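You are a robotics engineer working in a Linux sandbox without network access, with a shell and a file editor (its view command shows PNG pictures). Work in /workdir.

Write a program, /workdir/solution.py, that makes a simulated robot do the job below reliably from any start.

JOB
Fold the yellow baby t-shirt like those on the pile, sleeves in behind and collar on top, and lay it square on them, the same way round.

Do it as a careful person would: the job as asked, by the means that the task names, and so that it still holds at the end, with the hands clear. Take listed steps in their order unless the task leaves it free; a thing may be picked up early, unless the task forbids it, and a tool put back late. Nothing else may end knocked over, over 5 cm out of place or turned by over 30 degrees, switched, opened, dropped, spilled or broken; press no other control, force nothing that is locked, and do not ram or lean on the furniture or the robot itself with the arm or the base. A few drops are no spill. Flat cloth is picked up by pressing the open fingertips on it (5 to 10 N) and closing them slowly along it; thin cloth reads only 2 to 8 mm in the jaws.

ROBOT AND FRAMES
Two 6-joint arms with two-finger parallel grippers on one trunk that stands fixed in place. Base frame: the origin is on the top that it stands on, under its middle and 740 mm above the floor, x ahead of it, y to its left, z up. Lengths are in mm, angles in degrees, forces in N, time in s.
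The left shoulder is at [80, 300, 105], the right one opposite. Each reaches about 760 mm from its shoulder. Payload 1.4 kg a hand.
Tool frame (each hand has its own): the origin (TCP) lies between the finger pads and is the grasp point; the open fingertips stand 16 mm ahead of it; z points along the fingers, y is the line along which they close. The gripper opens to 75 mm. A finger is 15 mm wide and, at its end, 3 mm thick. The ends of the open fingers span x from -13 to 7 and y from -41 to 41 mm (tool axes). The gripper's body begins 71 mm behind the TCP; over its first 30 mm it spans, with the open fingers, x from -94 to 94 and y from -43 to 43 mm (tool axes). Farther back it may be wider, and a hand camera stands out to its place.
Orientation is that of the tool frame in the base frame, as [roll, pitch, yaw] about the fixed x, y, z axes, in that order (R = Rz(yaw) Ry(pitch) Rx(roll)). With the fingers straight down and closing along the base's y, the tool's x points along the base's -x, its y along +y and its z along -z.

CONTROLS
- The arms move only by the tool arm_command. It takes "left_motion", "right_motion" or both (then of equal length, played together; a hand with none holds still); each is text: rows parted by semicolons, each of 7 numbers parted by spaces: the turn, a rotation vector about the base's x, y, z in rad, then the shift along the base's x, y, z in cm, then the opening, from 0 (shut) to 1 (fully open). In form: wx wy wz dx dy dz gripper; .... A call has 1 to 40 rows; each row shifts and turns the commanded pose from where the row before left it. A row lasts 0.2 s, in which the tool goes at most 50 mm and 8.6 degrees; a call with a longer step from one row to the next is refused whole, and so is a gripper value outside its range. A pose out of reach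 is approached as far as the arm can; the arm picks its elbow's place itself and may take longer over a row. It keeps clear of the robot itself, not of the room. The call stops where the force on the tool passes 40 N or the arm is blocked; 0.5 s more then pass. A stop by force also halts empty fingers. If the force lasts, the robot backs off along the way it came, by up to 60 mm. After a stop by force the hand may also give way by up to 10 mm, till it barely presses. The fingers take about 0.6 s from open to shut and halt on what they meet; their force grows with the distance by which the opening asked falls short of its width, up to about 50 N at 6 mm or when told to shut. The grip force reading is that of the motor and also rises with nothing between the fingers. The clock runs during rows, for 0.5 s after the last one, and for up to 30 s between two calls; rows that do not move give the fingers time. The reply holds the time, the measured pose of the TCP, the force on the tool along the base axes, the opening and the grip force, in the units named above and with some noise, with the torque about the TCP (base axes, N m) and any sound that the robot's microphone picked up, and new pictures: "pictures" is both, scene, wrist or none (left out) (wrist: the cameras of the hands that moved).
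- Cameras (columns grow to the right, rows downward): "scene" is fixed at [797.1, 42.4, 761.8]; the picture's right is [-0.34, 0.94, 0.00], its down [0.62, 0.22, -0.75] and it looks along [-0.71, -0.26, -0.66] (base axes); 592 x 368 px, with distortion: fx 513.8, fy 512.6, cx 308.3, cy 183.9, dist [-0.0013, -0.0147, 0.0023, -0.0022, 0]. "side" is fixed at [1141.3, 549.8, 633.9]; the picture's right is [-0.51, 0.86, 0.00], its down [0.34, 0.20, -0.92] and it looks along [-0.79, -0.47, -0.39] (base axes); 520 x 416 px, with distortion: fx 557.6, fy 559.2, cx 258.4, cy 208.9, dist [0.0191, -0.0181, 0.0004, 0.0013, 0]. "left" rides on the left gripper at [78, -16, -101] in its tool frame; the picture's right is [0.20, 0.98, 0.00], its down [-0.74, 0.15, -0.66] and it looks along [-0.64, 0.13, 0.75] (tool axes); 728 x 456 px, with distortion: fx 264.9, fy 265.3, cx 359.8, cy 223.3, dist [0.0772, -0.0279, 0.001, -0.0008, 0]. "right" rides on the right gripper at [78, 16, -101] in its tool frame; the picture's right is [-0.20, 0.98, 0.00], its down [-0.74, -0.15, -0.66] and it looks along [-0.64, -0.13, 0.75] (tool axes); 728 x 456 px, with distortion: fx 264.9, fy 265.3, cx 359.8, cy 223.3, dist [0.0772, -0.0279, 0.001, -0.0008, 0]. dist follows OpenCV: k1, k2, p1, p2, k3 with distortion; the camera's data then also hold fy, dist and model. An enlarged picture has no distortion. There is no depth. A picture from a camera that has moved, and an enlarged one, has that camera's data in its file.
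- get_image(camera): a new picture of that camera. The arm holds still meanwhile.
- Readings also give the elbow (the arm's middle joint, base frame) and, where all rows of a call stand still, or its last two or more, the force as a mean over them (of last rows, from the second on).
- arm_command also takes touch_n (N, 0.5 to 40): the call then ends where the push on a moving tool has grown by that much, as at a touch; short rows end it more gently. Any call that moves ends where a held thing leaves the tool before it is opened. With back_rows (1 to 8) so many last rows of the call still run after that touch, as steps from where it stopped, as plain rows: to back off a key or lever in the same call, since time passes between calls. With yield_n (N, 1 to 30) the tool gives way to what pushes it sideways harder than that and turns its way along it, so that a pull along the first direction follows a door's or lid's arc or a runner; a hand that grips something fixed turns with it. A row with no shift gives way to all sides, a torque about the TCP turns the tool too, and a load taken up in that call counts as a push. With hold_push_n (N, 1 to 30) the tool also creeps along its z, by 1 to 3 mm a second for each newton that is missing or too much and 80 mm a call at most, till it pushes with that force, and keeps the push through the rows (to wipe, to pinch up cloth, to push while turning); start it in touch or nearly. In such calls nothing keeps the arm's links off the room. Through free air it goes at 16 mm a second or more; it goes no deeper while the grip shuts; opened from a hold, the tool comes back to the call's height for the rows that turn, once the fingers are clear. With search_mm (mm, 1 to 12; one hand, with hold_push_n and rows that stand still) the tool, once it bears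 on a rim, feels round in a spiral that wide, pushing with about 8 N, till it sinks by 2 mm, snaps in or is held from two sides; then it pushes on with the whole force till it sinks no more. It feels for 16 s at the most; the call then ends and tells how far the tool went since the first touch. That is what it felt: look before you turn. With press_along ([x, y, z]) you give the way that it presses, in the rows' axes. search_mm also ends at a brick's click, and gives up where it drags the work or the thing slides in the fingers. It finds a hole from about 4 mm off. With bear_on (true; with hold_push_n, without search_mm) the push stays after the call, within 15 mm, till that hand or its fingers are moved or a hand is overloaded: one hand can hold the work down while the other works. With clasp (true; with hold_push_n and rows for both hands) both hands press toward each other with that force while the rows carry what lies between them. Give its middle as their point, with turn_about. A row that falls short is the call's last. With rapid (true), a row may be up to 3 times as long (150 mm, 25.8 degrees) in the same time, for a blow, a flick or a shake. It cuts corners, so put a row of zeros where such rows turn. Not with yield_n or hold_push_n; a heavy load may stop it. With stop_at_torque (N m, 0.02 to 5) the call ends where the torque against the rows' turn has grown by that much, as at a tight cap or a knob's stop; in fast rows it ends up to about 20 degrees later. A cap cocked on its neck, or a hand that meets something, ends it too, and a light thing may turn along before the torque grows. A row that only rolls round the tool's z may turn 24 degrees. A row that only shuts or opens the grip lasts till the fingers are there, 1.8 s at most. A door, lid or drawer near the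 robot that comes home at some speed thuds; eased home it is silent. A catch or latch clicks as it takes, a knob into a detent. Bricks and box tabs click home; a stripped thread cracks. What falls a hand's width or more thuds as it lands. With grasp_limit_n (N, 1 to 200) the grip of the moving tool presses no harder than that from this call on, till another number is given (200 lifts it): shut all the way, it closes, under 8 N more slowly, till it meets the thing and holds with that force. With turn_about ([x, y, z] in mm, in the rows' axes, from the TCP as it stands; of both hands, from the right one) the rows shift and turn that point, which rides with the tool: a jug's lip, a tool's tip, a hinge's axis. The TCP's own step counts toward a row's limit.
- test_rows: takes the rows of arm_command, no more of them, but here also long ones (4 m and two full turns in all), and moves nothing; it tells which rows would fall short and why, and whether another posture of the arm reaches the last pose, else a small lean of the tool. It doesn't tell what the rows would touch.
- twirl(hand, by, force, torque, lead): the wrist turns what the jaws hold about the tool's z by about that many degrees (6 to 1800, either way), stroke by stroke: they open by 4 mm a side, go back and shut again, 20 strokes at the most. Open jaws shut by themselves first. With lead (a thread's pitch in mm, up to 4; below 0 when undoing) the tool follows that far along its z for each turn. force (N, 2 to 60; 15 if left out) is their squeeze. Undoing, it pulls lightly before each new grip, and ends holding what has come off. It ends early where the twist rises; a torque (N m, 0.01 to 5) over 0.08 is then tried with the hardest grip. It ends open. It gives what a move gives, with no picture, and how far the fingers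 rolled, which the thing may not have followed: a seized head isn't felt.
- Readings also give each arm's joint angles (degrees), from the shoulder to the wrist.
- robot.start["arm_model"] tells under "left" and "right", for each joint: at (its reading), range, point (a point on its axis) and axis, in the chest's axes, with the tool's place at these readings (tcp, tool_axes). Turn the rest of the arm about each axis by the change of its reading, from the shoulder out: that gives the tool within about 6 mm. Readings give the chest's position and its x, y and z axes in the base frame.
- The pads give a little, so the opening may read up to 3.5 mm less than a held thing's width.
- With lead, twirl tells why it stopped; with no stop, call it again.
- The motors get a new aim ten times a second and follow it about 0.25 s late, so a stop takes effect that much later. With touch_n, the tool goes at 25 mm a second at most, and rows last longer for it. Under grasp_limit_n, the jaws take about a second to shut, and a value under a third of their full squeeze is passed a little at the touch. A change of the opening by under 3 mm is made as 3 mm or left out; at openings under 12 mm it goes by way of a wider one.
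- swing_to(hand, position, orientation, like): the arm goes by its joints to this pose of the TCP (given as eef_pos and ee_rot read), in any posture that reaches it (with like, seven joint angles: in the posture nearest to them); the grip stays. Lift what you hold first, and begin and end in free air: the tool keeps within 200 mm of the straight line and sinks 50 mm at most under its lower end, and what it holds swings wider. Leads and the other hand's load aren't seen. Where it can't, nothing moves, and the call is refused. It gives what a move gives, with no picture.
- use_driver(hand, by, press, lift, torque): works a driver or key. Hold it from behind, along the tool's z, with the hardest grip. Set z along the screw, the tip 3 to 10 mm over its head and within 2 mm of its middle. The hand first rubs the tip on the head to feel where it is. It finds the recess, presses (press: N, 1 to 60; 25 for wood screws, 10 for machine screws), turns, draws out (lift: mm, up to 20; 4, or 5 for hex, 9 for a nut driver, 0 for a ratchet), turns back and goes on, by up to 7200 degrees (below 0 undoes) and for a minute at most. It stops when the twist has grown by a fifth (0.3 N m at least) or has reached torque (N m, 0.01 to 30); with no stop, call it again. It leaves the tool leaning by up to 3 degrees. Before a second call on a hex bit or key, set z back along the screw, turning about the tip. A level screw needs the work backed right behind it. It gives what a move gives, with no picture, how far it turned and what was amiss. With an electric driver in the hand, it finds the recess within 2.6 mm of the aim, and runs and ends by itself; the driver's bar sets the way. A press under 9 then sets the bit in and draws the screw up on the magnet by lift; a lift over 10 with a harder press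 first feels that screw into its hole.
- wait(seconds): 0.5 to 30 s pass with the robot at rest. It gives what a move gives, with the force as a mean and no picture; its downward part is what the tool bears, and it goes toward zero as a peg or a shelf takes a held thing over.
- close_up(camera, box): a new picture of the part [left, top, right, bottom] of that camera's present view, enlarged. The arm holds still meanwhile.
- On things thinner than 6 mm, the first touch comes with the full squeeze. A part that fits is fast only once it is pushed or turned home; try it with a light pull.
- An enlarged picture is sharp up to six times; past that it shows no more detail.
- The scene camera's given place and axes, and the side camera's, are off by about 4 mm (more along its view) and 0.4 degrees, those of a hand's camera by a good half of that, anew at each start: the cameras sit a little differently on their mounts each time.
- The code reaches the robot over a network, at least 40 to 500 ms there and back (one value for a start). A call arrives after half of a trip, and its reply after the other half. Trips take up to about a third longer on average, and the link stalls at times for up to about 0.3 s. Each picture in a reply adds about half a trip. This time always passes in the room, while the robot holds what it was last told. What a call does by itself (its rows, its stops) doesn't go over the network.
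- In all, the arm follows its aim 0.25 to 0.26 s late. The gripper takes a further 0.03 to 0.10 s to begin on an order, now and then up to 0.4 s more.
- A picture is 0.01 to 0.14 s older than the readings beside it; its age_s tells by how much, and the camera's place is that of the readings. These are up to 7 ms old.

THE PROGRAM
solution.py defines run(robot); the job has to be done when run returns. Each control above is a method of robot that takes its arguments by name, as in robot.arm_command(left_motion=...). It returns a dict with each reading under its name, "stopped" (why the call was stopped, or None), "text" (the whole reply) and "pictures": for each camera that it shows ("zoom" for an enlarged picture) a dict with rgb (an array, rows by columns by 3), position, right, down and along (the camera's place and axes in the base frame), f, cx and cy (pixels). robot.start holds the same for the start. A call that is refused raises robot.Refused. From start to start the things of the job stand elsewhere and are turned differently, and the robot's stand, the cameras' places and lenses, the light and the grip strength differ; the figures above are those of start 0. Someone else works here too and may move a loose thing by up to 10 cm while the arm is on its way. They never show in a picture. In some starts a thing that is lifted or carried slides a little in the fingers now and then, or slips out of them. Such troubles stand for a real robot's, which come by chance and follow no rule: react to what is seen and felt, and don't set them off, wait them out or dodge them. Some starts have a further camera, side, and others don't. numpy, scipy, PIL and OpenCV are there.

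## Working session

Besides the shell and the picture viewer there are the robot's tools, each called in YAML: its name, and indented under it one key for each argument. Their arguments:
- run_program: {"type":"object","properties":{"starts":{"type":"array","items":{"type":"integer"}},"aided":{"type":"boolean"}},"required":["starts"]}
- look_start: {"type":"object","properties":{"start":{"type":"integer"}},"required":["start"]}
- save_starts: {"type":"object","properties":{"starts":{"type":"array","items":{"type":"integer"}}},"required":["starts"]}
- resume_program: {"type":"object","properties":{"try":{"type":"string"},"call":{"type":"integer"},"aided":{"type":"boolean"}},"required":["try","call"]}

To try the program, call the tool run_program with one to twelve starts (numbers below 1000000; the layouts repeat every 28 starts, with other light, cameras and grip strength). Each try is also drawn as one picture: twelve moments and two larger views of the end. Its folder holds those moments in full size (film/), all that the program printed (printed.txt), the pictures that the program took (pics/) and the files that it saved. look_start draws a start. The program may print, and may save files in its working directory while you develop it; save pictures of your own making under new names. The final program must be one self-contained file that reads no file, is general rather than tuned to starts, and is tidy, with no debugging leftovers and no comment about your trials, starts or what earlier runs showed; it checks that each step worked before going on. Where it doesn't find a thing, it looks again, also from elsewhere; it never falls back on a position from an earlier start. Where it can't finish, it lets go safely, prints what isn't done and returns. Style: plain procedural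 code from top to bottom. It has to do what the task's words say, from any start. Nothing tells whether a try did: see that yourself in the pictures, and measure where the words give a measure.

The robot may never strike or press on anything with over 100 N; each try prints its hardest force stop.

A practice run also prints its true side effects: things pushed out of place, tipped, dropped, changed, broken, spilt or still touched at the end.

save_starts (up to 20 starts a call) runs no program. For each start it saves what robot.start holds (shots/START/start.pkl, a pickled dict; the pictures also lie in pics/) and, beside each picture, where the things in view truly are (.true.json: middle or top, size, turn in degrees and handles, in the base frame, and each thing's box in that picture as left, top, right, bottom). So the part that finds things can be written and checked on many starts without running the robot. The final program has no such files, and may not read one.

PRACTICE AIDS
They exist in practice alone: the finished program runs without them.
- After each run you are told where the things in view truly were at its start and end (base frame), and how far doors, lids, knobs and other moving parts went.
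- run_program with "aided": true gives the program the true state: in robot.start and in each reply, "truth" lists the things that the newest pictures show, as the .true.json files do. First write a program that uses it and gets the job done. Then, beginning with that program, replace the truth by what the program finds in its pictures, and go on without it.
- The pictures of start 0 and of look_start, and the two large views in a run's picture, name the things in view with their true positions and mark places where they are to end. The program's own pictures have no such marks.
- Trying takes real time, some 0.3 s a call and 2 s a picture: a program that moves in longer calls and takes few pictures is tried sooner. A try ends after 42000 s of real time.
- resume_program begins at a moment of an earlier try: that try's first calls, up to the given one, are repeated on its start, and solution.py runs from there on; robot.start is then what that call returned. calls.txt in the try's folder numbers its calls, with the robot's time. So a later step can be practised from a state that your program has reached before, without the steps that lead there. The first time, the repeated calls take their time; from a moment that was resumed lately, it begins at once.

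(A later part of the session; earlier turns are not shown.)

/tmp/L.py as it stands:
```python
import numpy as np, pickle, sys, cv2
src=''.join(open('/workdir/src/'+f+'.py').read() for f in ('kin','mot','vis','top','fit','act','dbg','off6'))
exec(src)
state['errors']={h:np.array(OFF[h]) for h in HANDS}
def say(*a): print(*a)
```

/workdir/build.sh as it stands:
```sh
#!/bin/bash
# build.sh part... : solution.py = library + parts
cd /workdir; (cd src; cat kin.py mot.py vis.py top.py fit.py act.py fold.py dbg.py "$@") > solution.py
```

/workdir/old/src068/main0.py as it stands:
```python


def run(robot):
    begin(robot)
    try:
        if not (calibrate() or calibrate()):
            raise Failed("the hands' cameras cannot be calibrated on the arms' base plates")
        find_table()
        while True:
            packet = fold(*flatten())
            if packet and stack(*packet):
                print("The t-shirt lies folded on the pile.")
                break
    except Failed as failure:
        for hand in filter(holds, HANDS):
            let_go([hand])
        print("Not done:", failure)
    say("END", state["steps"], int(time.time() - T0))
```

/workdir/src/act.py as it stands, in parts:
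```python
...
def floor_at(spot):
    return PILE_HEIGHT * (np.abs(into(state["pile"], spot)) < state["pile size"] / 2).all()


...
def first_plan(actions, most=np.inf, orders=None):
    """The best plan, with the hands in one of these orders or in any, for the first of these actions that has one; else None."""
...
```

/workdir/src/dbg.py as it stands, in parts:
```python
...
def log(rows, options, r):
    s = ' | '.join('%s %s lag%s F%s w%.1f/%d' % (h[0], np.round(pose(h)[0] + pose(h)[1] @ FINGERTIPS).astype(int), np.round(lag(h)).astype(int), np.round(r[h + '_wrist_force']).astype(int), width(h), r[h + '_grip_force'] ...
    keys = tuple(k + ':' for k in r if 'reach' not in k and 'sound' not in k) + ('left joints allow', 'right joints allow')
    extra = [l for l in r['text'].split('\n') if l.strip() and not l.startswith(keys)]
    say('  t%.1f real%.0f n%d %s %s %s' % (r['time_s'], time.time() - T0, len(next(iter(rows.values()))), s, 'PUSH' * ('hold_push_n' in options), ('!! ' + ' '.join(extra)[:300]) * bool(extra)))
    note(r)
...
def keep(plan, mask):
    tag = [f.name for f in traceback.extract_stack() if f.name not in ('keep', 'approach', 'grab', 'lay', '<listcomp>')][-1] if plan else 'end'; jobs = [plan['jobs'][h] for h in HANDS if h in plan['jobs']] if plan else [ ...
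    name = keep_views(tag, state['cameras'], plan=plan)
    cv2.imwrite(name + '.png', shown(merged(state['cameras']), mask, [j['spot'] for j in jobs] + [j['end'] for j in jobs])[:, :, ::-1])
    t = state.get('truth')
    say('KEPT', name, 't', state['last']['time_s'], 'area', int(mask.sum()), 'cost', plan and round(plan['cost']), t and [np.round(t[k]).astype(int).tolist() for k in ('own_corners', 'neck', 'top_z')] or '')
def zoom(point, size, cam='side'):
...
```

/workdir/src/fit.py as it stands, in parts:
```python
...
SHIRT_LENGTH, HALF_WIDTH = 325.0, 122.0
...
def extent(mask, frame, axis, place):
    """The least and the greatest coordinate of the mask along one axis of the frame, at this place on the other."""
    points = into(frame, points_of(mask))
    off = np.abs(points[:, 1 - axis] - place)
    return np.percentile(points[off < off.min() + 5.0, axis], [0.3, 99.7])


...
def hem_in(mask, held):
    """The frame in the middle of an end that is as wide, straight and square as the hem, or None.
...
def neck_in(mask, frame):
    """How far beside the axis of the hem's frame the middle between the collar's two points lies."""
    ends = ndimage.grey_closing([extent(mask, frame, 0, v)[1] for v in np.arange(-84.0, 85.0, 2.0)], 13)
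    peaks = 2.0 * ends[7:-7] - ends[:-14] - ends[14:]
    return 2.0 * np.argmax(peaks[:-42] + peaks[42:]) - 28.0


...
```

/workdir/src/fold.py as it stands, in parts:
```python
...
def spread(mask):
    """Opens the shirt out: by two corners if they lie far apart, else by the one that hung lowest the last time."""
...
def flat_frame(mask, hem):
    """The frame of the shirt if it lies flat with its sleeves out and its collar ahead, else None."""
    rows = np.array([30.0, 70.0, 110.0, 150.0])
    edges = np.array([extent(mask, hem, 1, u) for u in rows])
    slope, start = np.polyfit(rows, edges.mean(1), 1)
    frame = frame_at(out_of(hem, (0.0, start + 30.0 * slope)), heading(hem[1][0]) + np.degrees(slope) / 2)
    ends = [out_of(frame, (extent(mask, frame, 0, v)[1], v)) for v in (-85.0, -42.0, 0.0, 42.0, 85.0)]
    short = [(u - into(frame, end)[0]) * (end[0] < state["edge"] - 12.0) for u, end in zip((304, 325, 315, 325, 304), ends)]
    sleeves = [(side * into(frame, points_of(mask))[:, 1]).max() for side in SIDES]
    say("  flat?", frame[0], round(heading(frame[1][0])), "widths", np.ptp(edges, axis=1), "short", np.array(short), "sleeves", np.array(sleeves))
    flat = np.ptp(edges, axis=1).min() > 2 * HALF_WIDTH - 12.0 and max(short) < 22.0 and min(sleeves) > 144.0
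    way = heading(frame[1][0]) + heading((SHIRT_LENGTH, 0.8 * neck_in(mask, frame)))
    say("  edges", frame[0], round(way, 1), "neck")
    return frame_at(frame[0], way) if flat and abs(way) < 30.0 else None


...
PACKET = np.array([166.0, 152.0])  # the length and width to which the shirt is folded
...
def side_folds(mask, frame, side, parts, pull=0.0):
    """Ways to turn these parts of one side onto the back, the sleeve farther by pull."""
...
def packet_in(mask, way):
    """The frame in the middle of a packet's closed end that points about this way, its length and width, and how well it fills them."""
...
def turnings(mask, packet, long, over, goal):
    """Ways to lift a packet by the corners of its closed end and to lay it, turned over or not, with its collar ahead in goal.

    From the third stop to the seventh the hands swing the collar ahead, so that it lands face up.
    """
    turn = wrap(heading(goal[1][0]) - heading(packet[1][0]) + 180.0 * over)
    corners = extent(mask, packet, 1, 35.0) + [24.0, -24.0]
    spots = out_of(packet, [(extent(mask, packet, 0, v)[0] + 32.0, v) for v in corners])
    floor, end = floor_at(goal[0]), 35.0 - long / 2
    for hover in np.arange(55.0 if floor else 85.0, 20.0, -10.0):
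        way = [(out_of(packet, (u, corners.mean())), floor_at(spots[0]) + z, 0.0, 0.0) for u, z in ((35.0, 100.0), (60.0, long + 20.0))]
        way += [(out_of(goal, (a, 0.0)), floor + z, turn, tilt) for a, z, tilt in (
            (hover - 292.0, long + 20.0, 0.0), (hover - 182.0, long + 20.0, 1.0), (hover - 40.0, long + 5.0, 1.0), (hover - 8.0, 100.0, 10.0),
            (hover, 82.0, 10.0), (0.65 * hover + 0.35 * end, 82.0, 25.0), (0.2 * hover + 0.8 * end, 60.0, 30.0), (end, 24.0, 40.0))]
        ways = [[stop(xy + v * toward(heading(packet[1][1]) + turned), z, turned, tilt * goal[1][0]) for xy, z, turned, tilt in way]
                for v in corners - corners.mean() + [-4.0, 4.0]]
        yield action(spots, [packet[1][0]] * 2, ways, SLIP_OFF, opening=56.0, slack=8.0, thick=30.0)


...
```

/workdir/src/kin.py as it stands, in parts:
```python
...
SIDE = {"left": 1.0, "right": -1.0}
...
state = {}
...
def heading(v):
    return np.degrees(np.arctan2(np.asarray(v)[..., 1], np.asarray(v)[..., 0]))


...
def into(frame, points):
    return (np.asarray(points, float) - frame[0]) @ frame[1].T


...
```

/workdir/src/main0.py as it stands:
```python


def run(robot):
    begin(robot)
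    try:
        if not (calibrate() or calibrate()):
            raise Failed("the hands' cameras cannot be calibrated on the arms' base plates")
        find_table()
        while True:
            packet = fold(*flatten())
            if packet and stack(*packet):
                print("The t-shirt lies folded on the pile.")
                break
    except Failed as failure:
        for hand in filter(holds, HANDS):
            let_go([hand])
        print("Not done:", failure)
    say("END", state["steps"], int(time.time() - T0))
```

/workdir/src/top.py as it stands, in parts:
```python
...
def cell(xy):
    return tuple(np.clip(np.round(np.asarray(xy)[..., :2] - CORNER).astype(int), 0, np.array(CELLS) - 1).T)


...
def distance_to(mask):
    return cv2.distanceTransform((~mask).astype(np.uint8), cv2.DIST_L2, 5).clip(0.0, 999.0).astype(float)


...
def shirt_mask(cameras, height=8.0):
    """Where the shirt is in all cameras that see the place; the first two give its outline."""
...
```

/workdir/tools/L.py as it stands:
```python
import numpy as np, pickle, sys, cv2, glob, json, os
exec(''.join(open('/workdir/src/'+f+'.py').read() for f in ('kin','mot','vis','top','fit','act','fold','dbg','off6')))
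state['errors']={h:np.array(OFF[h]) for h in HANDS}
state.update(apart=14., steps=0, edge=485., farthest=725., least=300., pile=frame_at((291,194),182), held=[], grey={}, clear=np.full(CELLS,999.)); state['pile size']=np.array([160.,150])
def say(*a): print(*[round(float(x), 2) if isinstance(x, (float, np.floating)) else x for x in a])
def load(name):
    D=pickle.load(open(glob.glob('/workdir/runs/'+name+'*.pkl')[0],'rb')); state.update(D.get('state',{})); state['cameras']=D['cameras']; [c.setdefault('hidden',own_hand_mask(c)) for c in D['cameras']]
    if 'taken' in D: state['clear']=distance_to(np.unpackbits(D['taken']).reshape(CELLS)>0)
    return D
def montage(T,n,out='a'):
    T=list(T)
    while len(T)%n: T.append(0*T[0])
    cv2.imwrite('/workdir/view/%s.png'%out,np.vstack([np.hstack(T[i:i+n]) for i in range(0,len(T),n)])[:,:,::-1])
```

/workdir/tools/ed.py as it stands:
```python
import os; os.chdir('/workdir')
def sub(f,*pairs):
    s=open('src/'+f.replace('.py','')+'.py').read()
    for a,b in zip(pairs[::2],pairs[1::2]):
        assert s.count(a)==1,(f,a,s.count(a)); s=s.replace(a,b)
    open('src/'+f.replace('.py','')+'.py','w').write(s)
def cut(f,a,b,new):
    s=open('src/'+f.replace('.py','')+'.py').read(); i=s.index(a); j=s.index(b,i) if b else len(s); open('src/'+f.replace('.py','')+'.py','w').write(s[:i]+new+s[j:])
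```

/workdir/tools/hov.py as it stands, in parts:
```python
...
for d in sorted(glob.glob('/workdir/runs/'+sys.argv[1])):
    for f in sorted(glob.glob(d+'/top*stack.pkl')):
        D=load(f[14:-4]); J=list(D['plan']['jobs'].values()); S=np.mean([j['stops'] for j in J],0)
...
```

```bash
cd /workdir; cat > /tmp/e.py <<'EOF'
exec(open('/workdir/tools/ed.py').read())
sub('fold','np.arange(55.0 if floor else 85.0, 20.0, -10.0)','np.arange(55.0 if floor else 85.0, 0.0, -10.0)',
'''    way = heading(frame[1][0]) + heading((SHIRT_LENGTH, 0.8 * neck_in(mask, frame)))
    say("  edges", frame[0], round(way, 1), "neck")
''','''    way = heading(frame[1][0]) + heading((SHIRT_LENGTH, 0.8 * neck_in(mask, frame)))
    say(*["  edges", frame[0], round(way, 1), "neck"] if flat else [""])
''')
EOF
python3 /tmp/e.py; cat > /tmp/g.py <<'EOF'
exec(open('/workdir/tools/L.py').read())
for n in ('068_start107/top11','068_start88/top14','068_start101/top06'):
    D=load(n); mask=shirt_mask(D['cameras'],8.); hem=hem_in(mask,state['held']); fr=flat_frame(mask,hem)
    if fr: print(into(fr,state['truth']['neck'][:2]),first_plan(side_folds(mask,fr,1.0,['body','sleeve']))['cost'])
D=load('068_start88/top04'); mask=shirt_mask(D['cameras'],8.); lay=lambda *a:0; spread(mask)
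EOF
python3 /tmp/g.py; ./build.sh main0.py; python3 -c "import solution"
```

```text
  flat? [179. -92.] 1 widths [241. 238. 244. 248.] short [ -5.   1. -12.   7. -11.] sleeves [160. 157.]
  edges [179. -92.] 3.9 neck
[327.   7.] 32.67791085884422
  flat? [141. -16.] -2 widths [244. 244. 240. 240.] short [-0. -0. -0.  0. -0.] sleeves [191. 164.]
  edges [141. -16.] -1.3 neck
[330.  -9.] 69.984115555939
  flat? [ 416. -154.] 179 widths [245. 244. 247. 250.] short [64. 86. 77. 87. 69.] sleeves [194. 218.]

SPREAD [(array([ 232., -214.]), 138)] 0 True 430.0
```

run_program:
  starts: [112,113,114,115,117,118,119,120,125,130,131,137]
  aided: true

```text
start 112: the program ran to its end; ended at 643 s after 219 calls; force stops 0; side effects: none; picture: runs/069_start112/film.png
truly, at the start (base frame, mm): baby t-shirt middle [244.0, -260.0, 28.0], its own corners (two of the hem, then the upper outer ends) [[265.0, -237.0, 1.0], [231.0, -218.0, 1.0], [189.0, -289.0, 1.0], [299.0, -176.0, 24.0]], the middle of its top edge [310.0, -307.0, 8.0], 25% lying open; folded baby t-shirt middle [265.0, 149.0, 30.0], turned 90.0 degrees; folded baby t-shirt middle [269.0, 146.0, 10.0], turned 87.0 degrees
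truly, at the end (base frame, mm): baby t-shirt middle [248.0, -139.0, 6.0], its own corners (two of the hem, then the upper outer ends) [[392.0, -266.0, 12.0], [399.0, -13.0, 6.0], [198.0, 53.0, 11.0], [183.0, -337.0, 2.0]], the middle of its top edge [263.0, -144.0, 6.0], 66% lying open; folded baby t-shirt middle [254.0, 167.0, 30.0], turned 84.0 degrees
Not done: practice time is up

start 113: the program ran to its end; ended at 628 s after 224 calls; force stops 0; side effects: none; picture: runs/069_start113/film.png
truly, at the start (base frame, mm): baby t-shirt middle [275.0, -188.0, 28.0], its own corners (two of the hem, then the upper outer ends) [[289.0, -161.0, 1.0], [252.0, -150.0, 1.0], [228.0, -229.0, 1.0], [308.0, -94.0, 24.0]], the middle of its top edge [350.0, -219.0, 8.0], 25% lying open; folded baby t-shirt middle [275.0, 183.0, 30.0], turned 97.0 degrees; folded baby t-shirt middle [278.0, 181.0, 10.0], turned 94.0 degrees
truly, at the end (base frame, mm): baby t-shirt middle [339.0, -92.0, 6.0], its own corners (two of the hem, then the upper outer ends) [[178.0, -217.0, 2.0], [156.0, -57.0, 14.0], [442.0, -35.0, 19.0], [396.0, -209.0, 1.0]], the middle of its top edge [489.0, -60.0, 2.0], 71% lying open
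Not done: practice time is up

start 114: the program ran to its end; ended at 607 s after 228 calls; force stops 0; side effects: none; picture: runs/069_start114/film.png
truly, at the start (base frame, mm): baby t-shirt middle [227.0, -150.0, 28.0], its own corners (two of the hem, then the upper outer ends) [[257.0, -142.0, 1.0], [240.0, -108.0, 1.0], [166.0, -145.0, 1.0], [319.0, -110.0, 24.0]], the middle of its top edge [257.0, -226.0, 8.0], 25% lying open; folded baby t-shirt middle [259.0, 213.0, 30.0], turned 91.0 degrees; folded baby t-shirt middle [262.0, 211.0, 10.0], turned 88.0 degrees
truly, at the end (base frame, mm): baby t-shirt middle [257.0, 220.0, 55.0], its own corners (two of the hem, then the upper outer ends) [[193.0, 161.0, 51.0], [187.0, 266.0, 50.0], [235.0, 199.0, 61.0], [220.0, 212.0, 48.0]], the middle of its top edge [164.0, 242.0, 42.0], 30% lying open
Not done: practice time is up

start 115: the program ran to its end; ended at 646 s after 251 calls; force stops 0; side effects: none; picture: runs/069_start115/film.png
truly, at the start (base frame, mm): baby t-shirt middle [311.0, -202.0, 28.0], its own corners (two of the hem, then the upper outer ends) [[334.0, -182.0, 1.0], [304.0, -158.0, 1.0], [252.0, -223.0, 1.0], [377.0, -127.0, 24.0]], the middle of its top edge [369.0, -258.0, 8.0], 25% lying open; folded baby t-shirt middle [320.0, 184.0, 30.0], turned 92.0 degrees; folded baby t-shirt middle [323.0, 181.0, 10.0], turned 89.0 degrees
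truly, at the end (base frame, mm): baby t-shirt middle [230.0, -110.0, 12.0], its own corners (two of the hem, then the upper outer ends) [[188.0, -304.0, 4.0], [346.0, -211.0, 2.0], [206.0, -123.0, 36.0], [327.0, -96.0, 11.0]], the middle of its top edge [194.0, 48.0, 5.0], 48% lying open; folded baby t-shirt middle [319.0, 184.0, 30.0], turned 92.0 degrees
Not done: practice time is up

start 117: the program ran to its end; ended at 277 s after 105 calls; force stops 0; side effects: none; picture: runs/069_start117/film.png
truly, at the start (base frame, mm): baby t-shirt middle [190.0, -110.0, 28.0], its own corners (two of the hem, then the upper outer ends) [[212.0, -88.0, 1.0], [180.0, -67.0, 1.0], [134.0, -135.0, 1.0], [250.0, -30.0, 24.0]], the middle of its top edge [253.0, -161.0, 8.0], 25% lying open; folded baby t-shirt middle [239.0, 199.0, 30.0], turned 91.0 degrees; folded baby t-shirt middle [242.0, 196.0, 10.0], turned 89.0 degrees
truly, at the end (base frame, mm): baby t-shirt middle [256.0, 199.0, 56.0], its own corners (two of the hem, then the upper outer ends) [[197.0, 144.0, 47.0], [190.0, 257.0, 50.0], [210.0, 255.0, 57.0], [246.0, 203.0, 45.0]], the middle of its top edge [174.0, 185.0, 44.0], 29% lying open
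The t-shirt lies folded on the pile.

start 118: the program ran to its end; ended at 397 s after 138 calls; force stops 0; side effects: none; picture: runs/069_start118/film.png
truly, at the start (base frame, mm): baby t-shirt middle [324.0, -192.0, 28.0], its own corners (two of the hem, then the upper outer ends) [[347.0, -171.0, 1.0], [314.0, -150.0, 1.0], [268.0, -218.0, 1.0], [384.0, -113.0, 24.0]], the middle of its top edge [387.0, -243.0, 8.0], 25% lying open; folded baby t-shirt middle [275.0, 166.0, 30.0], turned 95.0 degrees; folded baby t-shirt middle [279.0, 164.0, 10.0], turned 92.0 degrees
truly, at the end (base frame, mm): baby t-shirt middle [282.0, 166.0, 53.0], its own corners (two of the hem, then the upper outer ends) [[231.0, 105.0, 49.0], [230.0, 199.0, 46.0], [221.0, 209.0, 54.0], [234.0, 105.0, 51.0]], the middle of its top edge [182.0, 154.0, 36.0], 32% lying open; folded baby t-shirt middle [275.0, 166.0, 30.0], turned 95.0 degrees
The t-shirt lies folded on the pile.

start 119: the program ran to its end; ended at 382 s after 134 calls; force stops 0; side effects: none; picture: runs/069_start119/film.png
truly, at the start (base frame, mm): baby t-shirt middle [222.0, -182.0, 28.0], its own corners (two of the hem, then the upper outer ends) [[193.0, -193.0, 1.0], [214.0, -225.0, 1.0], [284.0, -182.0, 1.0], [135.0, -231.0, 24.0]], the middle of its top edge [185.0, -110.0, 8.0], 25% lying open; shallow wash basket middle [421.0, 227.0, 28.0], turned -82.0 degrees; folded baby t-shirt middle [125.0, -557.0, 30.0], turned -89.0 degrees
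truly, at the end (base frame, mm): baby t-shirt middle [109.0, -558.0, 54.0], its own corners (two of the hem, then the upper outer ends) [[181.0, -485.0, 36.0], [189.0, -589.0, 51.0], [162.0, -603.0, 55.0], [105.0, -543.0, 47.0]], the middle of its top edge [195.0, -558.0, 39.0], 29% lying open
The t-shirt lies folded on the pile.

start 120: the program ran to its end; ended at 591 s after 218 calls; force stops 0; side effects: none; picture: runs/069_start120/film.png
truly, at the start (base frame, mm): baby t-shirt middle [229.0, -202.0, 28.0], its own corners (two of the hem, then the upper outer ends) [[256.0, -187.0, 1.0], [230.0, -158.0, 1.0], [168.0, -213.0, 1.0], [307.0, -140.0, 24.0]], the middle of its top edge [277.0, -267.0, 8.0], 25% lying open; folded baby t-shirt middle [270.0, 173.0, 30.0], turned 87.0 degrees; folded baby t-shirt middle [273.0, 170.0, 10.0], turned 85.0 degrees
truly, at the end (base frame, mm): baby t-shirt middle [305.0, -40.0, 8.0], its own corners (two of the hem, then the upper outer ends) [[130.0, -82.0, 15.0], [144.0, 5.0, 15.0], [409.0, 54.0, 11.0], [361.0, -15.0, 18.0]], the middle of its top edge [459.0, -63.0, 2.0], 56% lying open; folded baby t-shirt middle [266.0, 175.0, 30.0], turned 87.0 degrees
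Not done: practice time is up

start 125: the program ran to its end; ended at 299 s after 105 calls; force stops 0; side effects: none; picture: runs/069_start125/film.png
truly, at the start (base frame, mm): baby t-shirt middle [310.0, -201.0, 28.0], its own corners (two of the hem, then the upper outer ends) [[327.0, -175.0, 1.0], [291.0, -162.0, 1.0], [262.0, -239.0, 1.0], [350.0, -109.0, 24.0]], the middle of its top edge [384.0, -236.0, 8.0], 25% lying open; folded baby t-shirt middle [300.0, 166.0, 30.0], turned 94.0 degrees; folded baby t-shirt middle [304.0, 163.0, 10.0], turned 91.0 degrees
truly, at the end (base frame, mm): baby t-shirt middle [313.0, 169.0, 58.0], its own corners (two of the hem, then the upper outer ends) [[250.0, 143.0, 45.0], [250.0, 216.0, 50.0], [256.0, 229.0, 57.0], [315.0, 177.0, 55.0]], the middle of its top edge [221.0, 163.0, 44.0], 28% lying open; folded baby t-shirt middle [300.0, 166.0, 30.0], turned 94.0 degrees
The t-shirt lies folded on the pile.

start 130: the program ran to its end; ended at 341 s after 130 calls; force stops 0; side effects: none; picture: runs/069_start130/film.png
truly, at the start (base frame, mm): baby t-shirt middle [229.0, -177.0, 28.0], its own corners (two of the hem, then the upper outer ends) [[250.0, -154.0, 1.0], [216.0, -136.0, 1.0], [175.0, -207.0, 1.0], [283.0, -93.0, 24.0]], the middle of its top edge [296.0, -223.0, 8.0], 25% lying open; folded baby t-shirt middle [275.0, 144.0, 30.0], turned 87.0 degrees; folded baby t-shirt middle [278.0, 141.0, 10.0], turned 85.0 degrees
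truly, at the end (base frame, mm): baby t-shirt middle [303.0, 153.0, 55.0], its own corners (two of the hem, then the upper outer ends) [[229.0, 82.0, 42.0], [248.0, 244.0, 45.0], [288.0, 220.0, 59.0], [298.0, 168.0, 49.0]], the middle of its top edge [211.0, 142.0, 44.0], 30% lying open; folded baby t-shirt middle [282.0, 151.0, 30.0], turned 87.0 degrees
The t-shirt lies folded on the pile.

start 131: the program ran to its end; ended at 648 s after 222 calls; force stops 0; side effects: none; picture: runs/069_start131/film.png
truly, at the start (base frame, mm): baby t-shirt middle [217.0, -186.0, 28.0], its own corners (two of the hem, then the upper outer ends) [[189.0, -200.0, 1.0], [214.0, -230.0, 1.0], [278.0, -179.0, 1.0], [136.0, -244.0, 24.0]], the middle of its top edge [172.0, -119.0, 8.0], 25% lying open; shallow wash basket middle [394.0, 261.0, 28.0], turned -79.0 degrees; folded baby t-shirt middle [139.0, -537.0, 30.0], turned -86.0 degrees; folded baby t-shirt middle [135.0, -535.0, 10.0], turned -88.0 degrees
truly, at the end (base frame, mm): baby t-shirt middle [340.0, -35.0, 9.0], its own corners (two of the hem, then the upper outer ends) [[161.0, -62.0, 8.0], [166.0, 6.0, 14.0], [435.0, 10.0, 12.0], [408.0, -48.0, 38.0]], the middle of its top edge [495.0, -46.0, 2.0], 53% lying open
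Not done: practice time is up

start 137: the program ran to its end; ended at 630 s after 225 calls; force stops 0; side effects: none; picture: runs/069_start137/film.png
truly, at the start (base frame, mm): baby t-shirt middle [209.0, -160.0, 28.0], its own corners (two of the hem, then the upper outer ends) [[239.0, -153.0, 1.0], [222.0, -119.0, 1.0], [148.0, -154.0, 1.0], [302.0, -122.0, 24.0]], the middle of its top edge [238.0, -236.0, 8.0], 25% lying open; folded baby t-shirt middle [237.0, 199.0, 30.0], turned 90.0 degrees; folded baby t-shirt middle [241.0, 196.0, 10.0], turned 88.0 degrees
truly, at the end (base frame, mm): baby t-shirt middle [260.0, -128.0, 6.0], its own corners (two of the hem, then the upper outer ends) [[429.0, -221.0, 2.0], [402.0, 16.0, 11.0], [197.0, 64.0, 17.0], [192.0, -328.0, 21.0]], the middle of its top edge [253.0, -141.0, 6.0], 70% lying open
Not done: practice time is up
```

```bash
cd /workdir; cp -r src old/src069; python3 tools/ac.py '069*'; cat > tools/fs.sh <<'EOF'
#!/bin/bash
# folding story
cd /workdir; for a in "$@"; do for d in runs/$a; do echo "== ${d#*start}"; grep -v '^  t' $d/log.txt | grep 'flat?\|held \[\|edges\|SLIDE\|SIDE\|PACKET\|MOVED\|SPREAD\|HEM\|held False\|MISSED' | awk '/SPREAD/{printf "S";last="";next} /^HEM/{printf (/up/?"U":"H");last="";next} /flat\?/{last=$0; sub(/.*sleeves/," sl",last); next} {if(last){printf "%s;",last; last=""}; printf "%s;",$0}' | sed 's/\.\([] ,]\)/\1/g; s/  */ /g; s/\[ /[/g; s/ \[[01], [01], [01], [01]\]//g; s/MISSED /M/g; s/ edges / e/g; s/ held / h/g; s/SLIDE \[[^]]*\] \[[^]]*\]/SLIDE/g'"; s/[(]'\(.\)[a-z]*', '\(.\)[a-z]*'[)]/\1\2/g; s/SIDE 1.0 .rb, ls./LEFT/g; s/SIDE -1.0 .lb, rs./RIGHT/g"; echo; done; done
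EOF
chmod +x tools/fs.sh; tools/fs.sh '069*'
```

```text
16
== 112
SSH sl [158 162]; e[308 25] -89.9 neck;H sl [167 192]; e[146 -148] 4.6 neck;LEFT; h[70 74 76 40]; e[144 -154] 7.2 [75 76 76 77 76 75 76] [122 123 124 128 154 184 153];SLIDE; e[209 55] -72.5 [26 76 123 187 207 173 156] [75 105 136 143 89 34 37];SLIDE; e[434 87] -120.7 [19 66 96 53 -3 -17 -31] [90 100 131 169 198 221 174];SIDE -1.0 [rs]; h[105 96 94 91]; h[86 78 75 80]; e[393 116] -89.9 [33 46 61 71 -51 -99 -151] [63 106 127 130 150 183 170];SLIDE; e[146 51] -41.1 [13 16 65 95 -14 -83 -137] [81 104 130 132 142 169 151];SLIDE; e[139 7] -15.1 [34 23 43 78 -10 -40 -77] [82 118 128 133 141 145 113];RIGHT; h[84 89 89 89]; h[77 83 46 46]; e[133 38] -18.8 [30 29 39 72 66 -36 -63] [69 90 101 107 104 104 103];SIDE -1.0 [rb]; e[138 66] -23.7 [22 37 38 73 84 -37 -68] [71 85 87 104 104 107 113];SUSSUSSSS
== 113
SSSSU sl [177 171]; e[166 -96] 1.2 neck;SLIDE; e[167 -101] -4.5 [120 126 131 136 185 183 131] [120 119 115 114 110 132 152];LEFT; h[75 79 80 7]; e[161 -104] -3.5 [71 72 70 67 71 79 87] [120 119 115 113 110 131 150];SLIDE; e[169 -18] -4.2 [72 74 72 69 74 84 96] [120 119 114 114 111 134 153];RIGHT; h[72 74 87 90]; h[73 74 85 87]; e[166 -23] -3.3 [72 74 72 69 72 83 94] [75 75 73 74 75 80 91];PACKET [330 -30] -7.13 [164 180] 163.7 0.87;PACKET [369 193] -177.69 [175 181] 167.04 0.86;PACKET [361 197] -167.57 [187 177] 179.33 0.87;SMOVED;SSSSSH sl [159 153]; e[305 20] -88.3 neck;H sl [160 150]; e[169 -71] 1.5 neck;SLIDE; e[166 -91] 4.7 [127 126 127 130 135 153 163] [122 121 121 121 145 143 131];LEFT; h[71 70 73 43];
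== 114
SSH sl [160 157]; e[310 19] -89.6 neck;H sl [158 163]; e[144 -71] 2.6 neck;LEFT; h[74 73 72 77]; e[149 -64] 0.1 [69 69 69 69 68 70 74] [127 127 128 128 133 158 151];SLIDE; e[152 -38] 4.1 [70 70 70 70 70 73 74] [127 127 128 128 166 186 154];RIGHT; h[82 93 88 89]; h[77 80 79 79]; e[148 -51] 7.4 [70 69 70 70 70 69 67] [75 65 60 72 79 87 95];PACKET [302 -28] 0.88 [165 159] 165.26 0.95;PACKET [345 211] -177.25 [175 183] 167.42 0.91;PACKET [346 229] -169.1 [188 186] 179.91 0.89;SSUSU sl [188 196]; e[130 -60] -3.0 neck;SLIDE; e[138 -78] -1.2 [130 132 133 135 176 197 142] [125 124 119 112 151 181 141];LEFT; h[67 77 64 14]; e[129 -77] -1.7 [72 73 73 74 71 69 66] [125 124 119 112 109 172 164];SLIDE; e[144 -16] -6.2 [75 77 77 79 79 77 74] [126 125 119 112 108 167 169];RIGHT; h[82 86 86 87]; h[77 81 81 81]; e[139 -26] -5.6 [74 77 77 80 79 76 72] [79 75 74 74 74 80 80];PACKET [309 -44] -7.02 [159 162] 159.07 0.93;
== 115
SMright;Mright;Mright;SSMright;Mright;Mright;SSMright;Mright;Mright;SSSSUH sl [200 167]; e[180 -114] -0.7 neck;SLIDE; e[169 -146] 2.6 [126 128 128 129 171 203 151] [126 125 125 124 150 161 145];LEFT; h[64 65 75 85]; e[162 -151] 4.8 [78 77 74 70 68 65 66] [125 125 124 124 150 165 148];SLIDE; e[172 -21] -4.4 [81 80 77 72 69 69 78] [126 125 124 124 155 166 147];RIGHT; h[79 86 88 84]; h[69 84 80 79]; e[166 -32] -1.0 [81 80 77 72 68 64 70] [71 71 70 70 68 69 80];PACKET [326 -39] 0.11 [163 153] 163.16 0.92;PACKET [396 181] 178.76 [153 176] 158.16 0.88;PACKET [399 184] -178.36 [171 166] 162.89 0.9;SSSS
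== 117
SSH sl [155 173]; e[308 28] -86.6 neck;H sl [156 176]; e[140 -90] 4.4 neck;LEFT; h[68 86 85 52]; e[137 -93] 5.0 [75 76 76 75 71 70 71] [126 126 126 127 147 170 178];SLIDE; e[138 -40] 3.7 [77 78 78 77 74 72 72] [125 125 126 127 154 181 180];RIGHT; h[74 79 86 93]; h[72 76 81 85]; e[138 -46] 3.4 [77 78 78 77 73 69 66] [73 59 65 68 70 74 81];PACKET [299 -32] 0.28 [162 153] 161.94 0.95;
== 118
SSSSH sl [172 154]; e[309 25] -89.0 neck;H sl [174 164]; e[168 -123] 6.2 neck;LEFT; h[69 84 88 85]; h[67 81 86 82]; e[164 -126] 6.9 [70 72 73 74 74 73 75] [121 121 122 122 162 163 154];SLIDE; e[170 -22] -5.0 [75 77 78 79 77 80 82] [120 122 122 122 167 172 158];RIGHT; h[68 83 75 32]; e[165 -33] -3.4 [75 77 77 78 77 78 78] [68 65 67 68 69 74 79];PACKET [318 -37] -5.05 [172 156] 171.93 0.94;PACKET [354 176] -172.72 [174 151] 166.93 0.89;
== 119
SSSSH sl [158 166]; e[309 19] -87.1 neck;H sl [172 170]; e[178 -123] 5.5 neck;LEFT; h[67 104 113 99]; h[62 84 89 75]; e[171 -130] 7.8 [73 72 71 67 64 64 64] [126 126 127 128 173 171 159];SLIDE; e[172 -20] -4.3 [77 76 74 70 66 68 67] [125 126 127 129 171 193 161];RIGHT; h[84 88 86 24]; h[79 80 79 78]; e[167 -32] -2.0 [77 76 74 70 66 65 62] [75 66 67 76 80 84 83];PACKET [332 -45] -3.41 [163 153] 163.33 0.95;PACKET [391 -69] 167.18 [173 161] 165.47 0.93;
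== 120
SSHH sl [154 200]; e[142 -123] 3.9 neck;LEFT; h[66 71 76 45]; e[137 -125] 5.1 [71 70 70 68 65 64 64] [127 128 128 130 175 202 169];SLIDE; e[142 -27] -2.8 [77 76 75 73 69 69 68] [125 128 129 129 173 199 161];RIGHT; h[89 90 89 91]; h[81 82 83 18]; e[135 -42] 0.8 [77 76 75 73 69 64 59] [66 62 69 76 80 85 87];PACKET [288 -40] -5.29 [172 169] 171.53 0.92;PACKET [363 173] 177.84 [180 178] 171.51 0.92;PACKET [357 167] 179.75 [181 182] 172.99 0.93;SSSSS sl [204 205]; e[426 -132] -176.6 neck;H sl [152 162]; e[313 25] -89.0 neck;H sl [169 199]; e[142 -113] 4.5 neck;LEFT; h[64 66 89 86]; e[136 -121] 7.2 [76 75 75 74 73 86 79] [127 128 129 130 180 210 174];SLIDE; e[140 -29] -3.0 [82 83 82 79 83 95 80] [126 128 129 131 179 207 170];RIGHT; h[91 92 93 92]; h[85 86 86 86];
== 125
SSH sl [175 159]; e[303 20] -89.6 neck;H sl [162 169]; e[177 -116] 3.3 neck;LEFT; h[64 70 73 48]; e[174 -118] 4.5 [75 73 73 71 66 66 65] [126 127 128 128 170 172 163];SLIDE; e[181 -43] 4.5 [76 74 75 73 68 68 67] [125 127 128 128 172 201 162];RIGHT; h[80 81 83 77]; h[77 77 78 73]; e[179 -56] 6.6 [76 74 75 73 67 64 61] [68 63 69 81 87 89 89];PACKET [335 -49] 5.9 [168 159] 168.25 0.91;
== 130
SSMright;Mright;Mright;SSH sl [166 160]; e[302 24] -89.2 neck;H sl [167 182]; e[145 -147] 5.4 neck;LEFT; h[68 68 71 40]; e[141 -147] 6.5 [73 74 74 74 71 69 70] [122 125 128 128 173 172 152];SLIDE; e[144 -22] -4.0 [77 78 77 77 73 71 71] [122 126 127 129 174 204 156];RIGHT; h[90 90 89 87]; h[84 84 81 -0]; e[140 -33] -3.3 [77 78 77 76 74 69 67] [69 63 68 76 77 76 75];PACKET [302 -38] -7.64 [166 164] 165.82 0.91;
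== 131
SSSSHHH sl [165 197]; e[170 -88] -0.7 neck;LEFT; h[70 93 96 90]; h[63 81 84 79]; e[162 -95] 1.9 [74 72 69 70 68 67 65] [125 125 125 123 169 199 156];SLIDE; e[173 -16] -5.0 [75 74 74 73 71 71 71] [124 125 125 124 167 196 152];RIGHT; h[88 88 86 85]; h[79 80 78 80]; e[168 -25] -2.9 [75 74 74 73 71 67 62] [77 72 66 73 80 88 91];PACKET [328 -38] -5.53 [160 154] 160.43 0.97;PACKET [390 -74] 167.17 [174 190] 166.46 0.84;SSSSMOVED;SH sl [174 176]; e[312 23] -91.1 neck;H sl [163 171]; e[175 -88] 2.8 neck;LEFT; h[66 98 95 51]; h[64 87 84 39]; e[169 -93] 4.0 [72 71 71 72 70 68 70] [125 127 127 128 131 166 158];SLIDE; e[172 -19] -4.3 [74 74 74 74 72 72 73] [124 126 127 129 166 182 170];RIGHT; h[76 79 84 35];
== 137
SSHH sl [152 170]; e[138 -88] 5.0 neck;SLIDE; e[123 -70] -2.1 [118 119 123 126 145 148 140] [125 126 126 127 159 173 167];LEFT; h[65 85 82 48]; e[120 -71] -1.9 [76 75 76 74 71 69 69] [126 125 126 126 129 173 172];SLIDE; e[127 -43] 3.0 [80 77 78 75 72 72 70] [126 126 126 127 167 194 169];RIGHT; h[80 76 76 24]; e[122 -56] 5.8 [79 77 78 76 71 68 64] [65 61 63 77 82 87 88];PACKET [289 -57] 8.71 [165 158] 165.35 0.92;PACKET [326 201] -179.29 [160 179] 160.35 0.94;PACKET [323 202] -175.89 [173 193] 165.11 0.93;SSUSSSH sl [144 159]; e[294 22] -88.1 neck;HSS
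```

View /workdir/view/a.png

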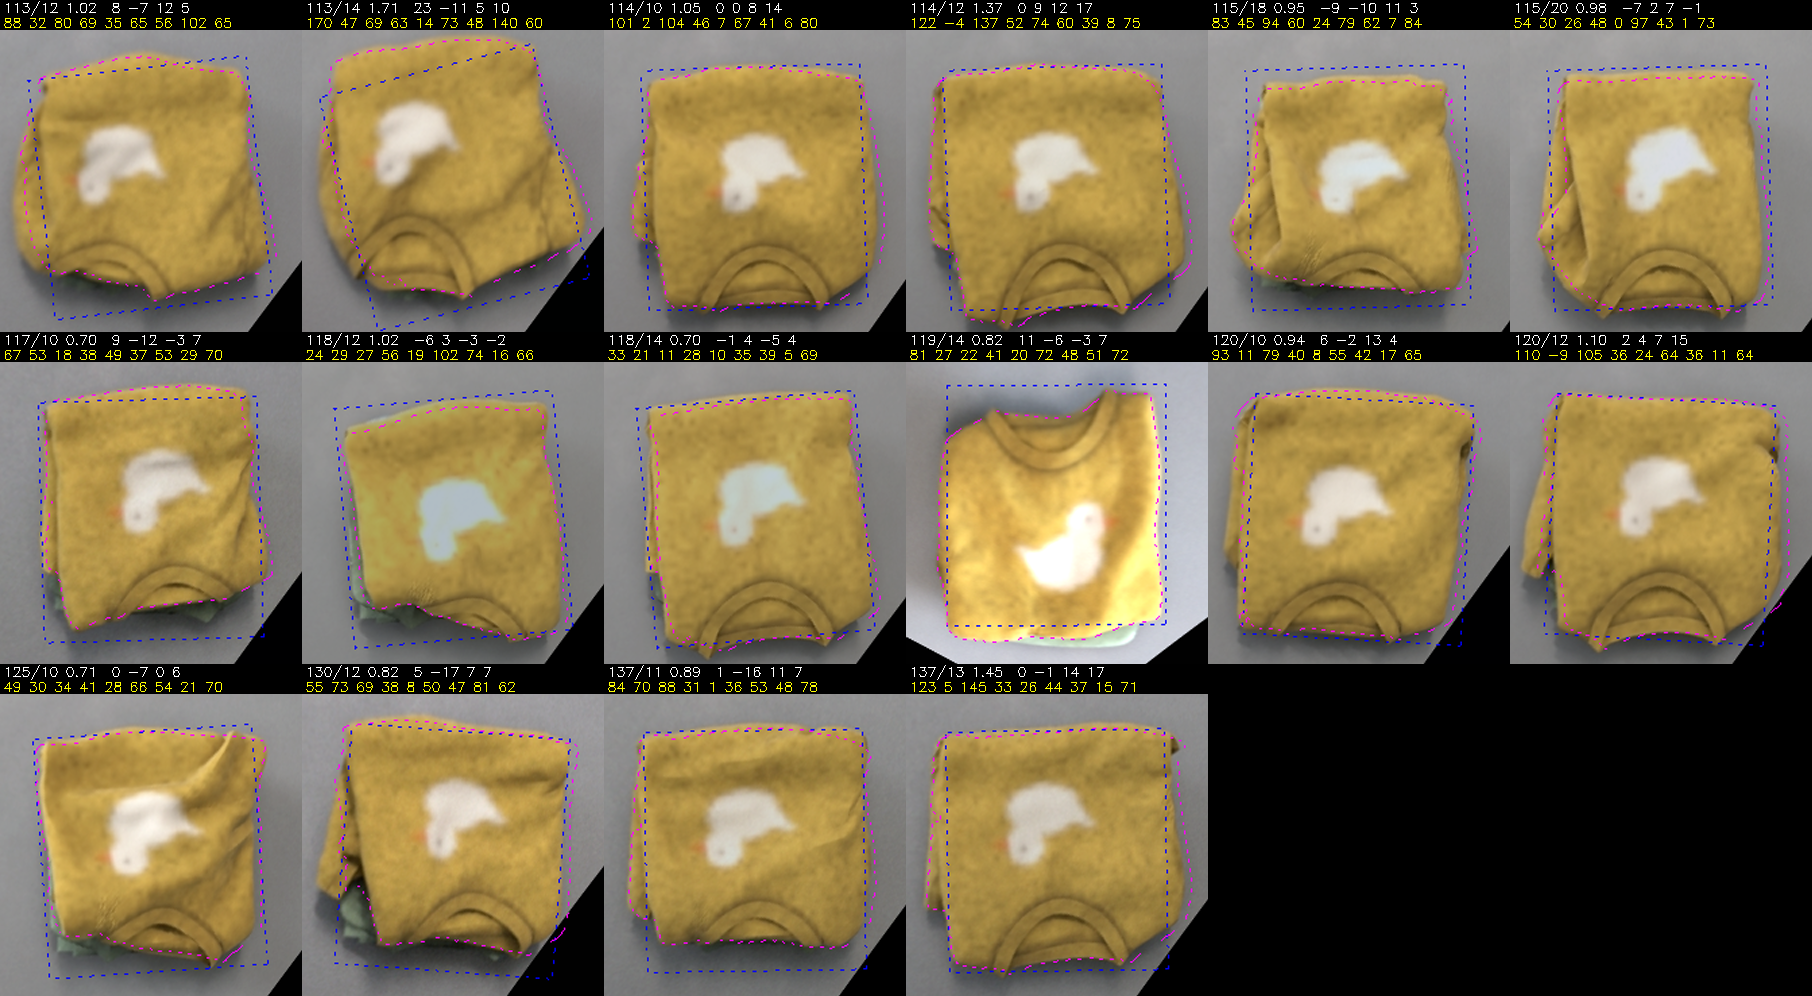

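```bash
cd /workdir; cat > tools/tc.py <<'EOF'
# truth against mask for packets: in the packet's own frame (y to the left of the room)
exec(open('/workdir/tools/L.py').read())
import re, multiprocessing as mp
say=lambda *a:None
def job(f):
    D=load(f[14:-4]); t=state['truth']; fl=floor_at(np.array(t['centre'][:2])); m=shirt_mask(D['cameras'],fl+18.)
    way=heading(np.subtract(t['neck'],t['centre']))
    if f.endswith('stack.pkl') and (fl or abs(way)>60): return
    p,size,fill=packet_in(m,way); s=np.sign(p[1][1][1]); q=lambda a:into(p,np.array(a)[...,:2])*[1,s]
    C=q(t['corners']); d=[round(float(distance_to(~m)[cell(c[:2])]-distance_to(m)[cell(c[:2])])) for c in t['corners']]
    H=q(t['own_corners'][:2]); H=H[H[:,1].argsort()[::-1]]
    return re.sub(r' +',' ',('%s %s size%s w%s true%s in%s neck%s hem%s%s mid%+d z%d'%(f.split('start')[1][:-4].replace('top',''),'PILE' if fl else 'tab',size,np.array([np.ptp(extent(m,p,1,u)) for u in (25,75,125)]),np.ptp(C,axis=0),d,q(t['neck']),*H,H[:,1].mean()-q(t['neck'])[1],t['top_z']-fl)).replace('.',''))
for o in mp.Pool(2).map(job,sorted(sum((glob.glob('/workdir/runs/%s/top*_%s.pkl'%(a,k)) for a in sys.argv[1:] for k in ('stack','end')),[]))):
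    if o: print(o)
EOF
python3 tools/tc.py '069*'
```

```text
113/11_stack tab size[164 180] w[156 165 177] true[157 173] in[-3, -1, -10, -14] neck[163 39] hem[163 46][143 -26] mid-28 z49
113/12_end PILE size[175 181] w[155 169 178] true[147 175] in[4, -10, -2, -2] neck[155 29] hem[131 53][124 -50] mid-27 z47
113/14_end PILE size[187 177] w[153 161 176] true[168 175] in[2, -16, -2, -3] neck[179 49] hem[127 73][126 -29] mid-27 z39
114/09_stack tab size[165 159] w[155 158 160] true[161 160] in[-12, -3, -1, -6] neck[169 7] hem[158 31][170 -51] mid-16 z42
114/10_end PILE size[175 183] w[160 177 180] true[163 169] in[-1, -4, -5, -1] neck[180 4] hem[130 66][139 -46] mid+5 z40
114/12_end PILE size[188 186] w[161 182 181] true[174 176] in[-4, -3, -2, -4] neck[184 13] hem[128 84][150 -58] mid+0 z38
114/23_stack tab size[159 162] w[164 156 149] true[166 159] in[-4, -2, 1, -10] neck[161 30] hem[167 43][156 -31] mid-24 z40
115/17_stack tab size[163 153] w[140 139 155] true[177 139] in[-5, 1, -13, -4] neck[169 -4] hem[168 40][158 -29] mid+9 z40
115/18_end PILE size[153 176] w[147 157 178] true[154 157] in[-6, -2, -3, -2] neck[146 -2] hem[118 58][131 -65] mid-1 z48
115/20_end PILE size[171 166] w[145 146 166] true[170 142] in[-2, -6, -1, -4] neck[171 -2] hem[128 64][138 -40] mid+13 z37
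117/09_stack tab size[162 153] w[155 150 151] true[158 156] in[-2, -1, -6, -10] neck[163 -1] hem[152 36][162 -36] mid+1 z38
117/10_end PILE size[166 162] w[147 153 164] true[167 152] in[-1, -7, -3, -3] neck[161 -0] hem[136 69][144 -44] mid+12 z43
118/11_stack tab size[172 156] w[149 154 156] true[165 160] in[-6, 1, -7, -14] neck[174 1] hem[152 36][155 -37] mid-1 z43
118/12_end PILE size[174 151] w[149 149 150] true[167 145] in[-3, -1, -2, -3] neck[151 -6] hem[119 32][131 -55] mid-6 z48
118/14_end PILE size[179 159] w[145 150 157] true[173 162] in[-9, -8, -2, -3] neck[179 2] hem[126 41][135 -52] mid-7 z31
119/11_stack tab size[163 153] w[149 152 153] true[168 156] in[-6, -10, -4, -2] neck[163 8] hem[157 34][165 -51] mid-16 z40
119/12_end tab size[173 161] w[158 160 157] true[167 155] in[-4, -2, -6, -4] neck[167 5] hem[135 54][124 -48] mid-1 z41
119/14_end PILE size[178 164] w[159 160 161] true[173 156] in[-3, -1, -3, -1] neck[166 -8] hem[155 65][158 -39] mid+21 z35
120/09_stack tab size[172 169] w[169 165 149] true[168 165] in[-2, -2, -8, -8] neck[173 3] hem[153 36][151 -36] mid-2 z42
120/10_end PILE size[180 178] w[182 168 161] true[172 171] in[-7, -4, -2, 2] neck[185 10] hem[133 91][138 -42] mid+14 z39
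120/12_end PILE size[181 182] w[179 176 186] true[175 169] in[2, -9, -4, -4] neck[177 4] hem[132 103][151 -70] mid+12 z35
125/09_stack tab size[168 159] w[160 153 142] true[172 163] in[-15, -2, -2, -7] neck[171 2] hem[152 31][160 -38] mid-5 z37
125/10_end PILE size[166 165] w[166 161 157] true[145 165] in[-2, -1, -3, 2] neck[166 -1] hem[136 51][137 -22] mid+16 z44
130/11_stack tab size[166 164] w[164 161 142] true[150 165] in[-4, -1, -5, -1] neck[168 -6] hem[162 40][166 -27] mid+12 z42
130/12_end PILE size[164 174] w[173 169 165] true[151 181] in[-21, -1, -5, 3] neck[159 -10] hem[127 94][137 -69] mid+22 z45
131/12_stack tab size[160 154] w[154 152 152] true[157 161] in[-6, -4, -4, -2] neck[161 7] hem[166 32][163 -55] mid-18 z39
131/13_end tab size[174 190] w[159 177 194] true[171 178] in[-3, -2, -7, -6] neck[168 -4] hem[143 86][103 -49] mid+22 z35
137/10_stack tab size[165 158] w[159 152 149] true[173 156] in[-9, -1, -2, -6] neck[166 15] hem[151 29][160 -30] mid-15 z42
137/11_end PILE size[160 179] w[170 176 181] true[152 171] in[-2, -5, -1, -4] neck[158 -1] hem[140 90][138 -44] mid+23 z41
137/13_end PILE size[173 193] w[184 187 194] true[173 177] in[-1, -5, -2, -1] neck[174 5] hem[130 103][139 -82] mid+5 z36
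```

```bash
cd /workdir; N=6 K=1.35 python3 tools/rv.py '069*'
```

```text
11
```

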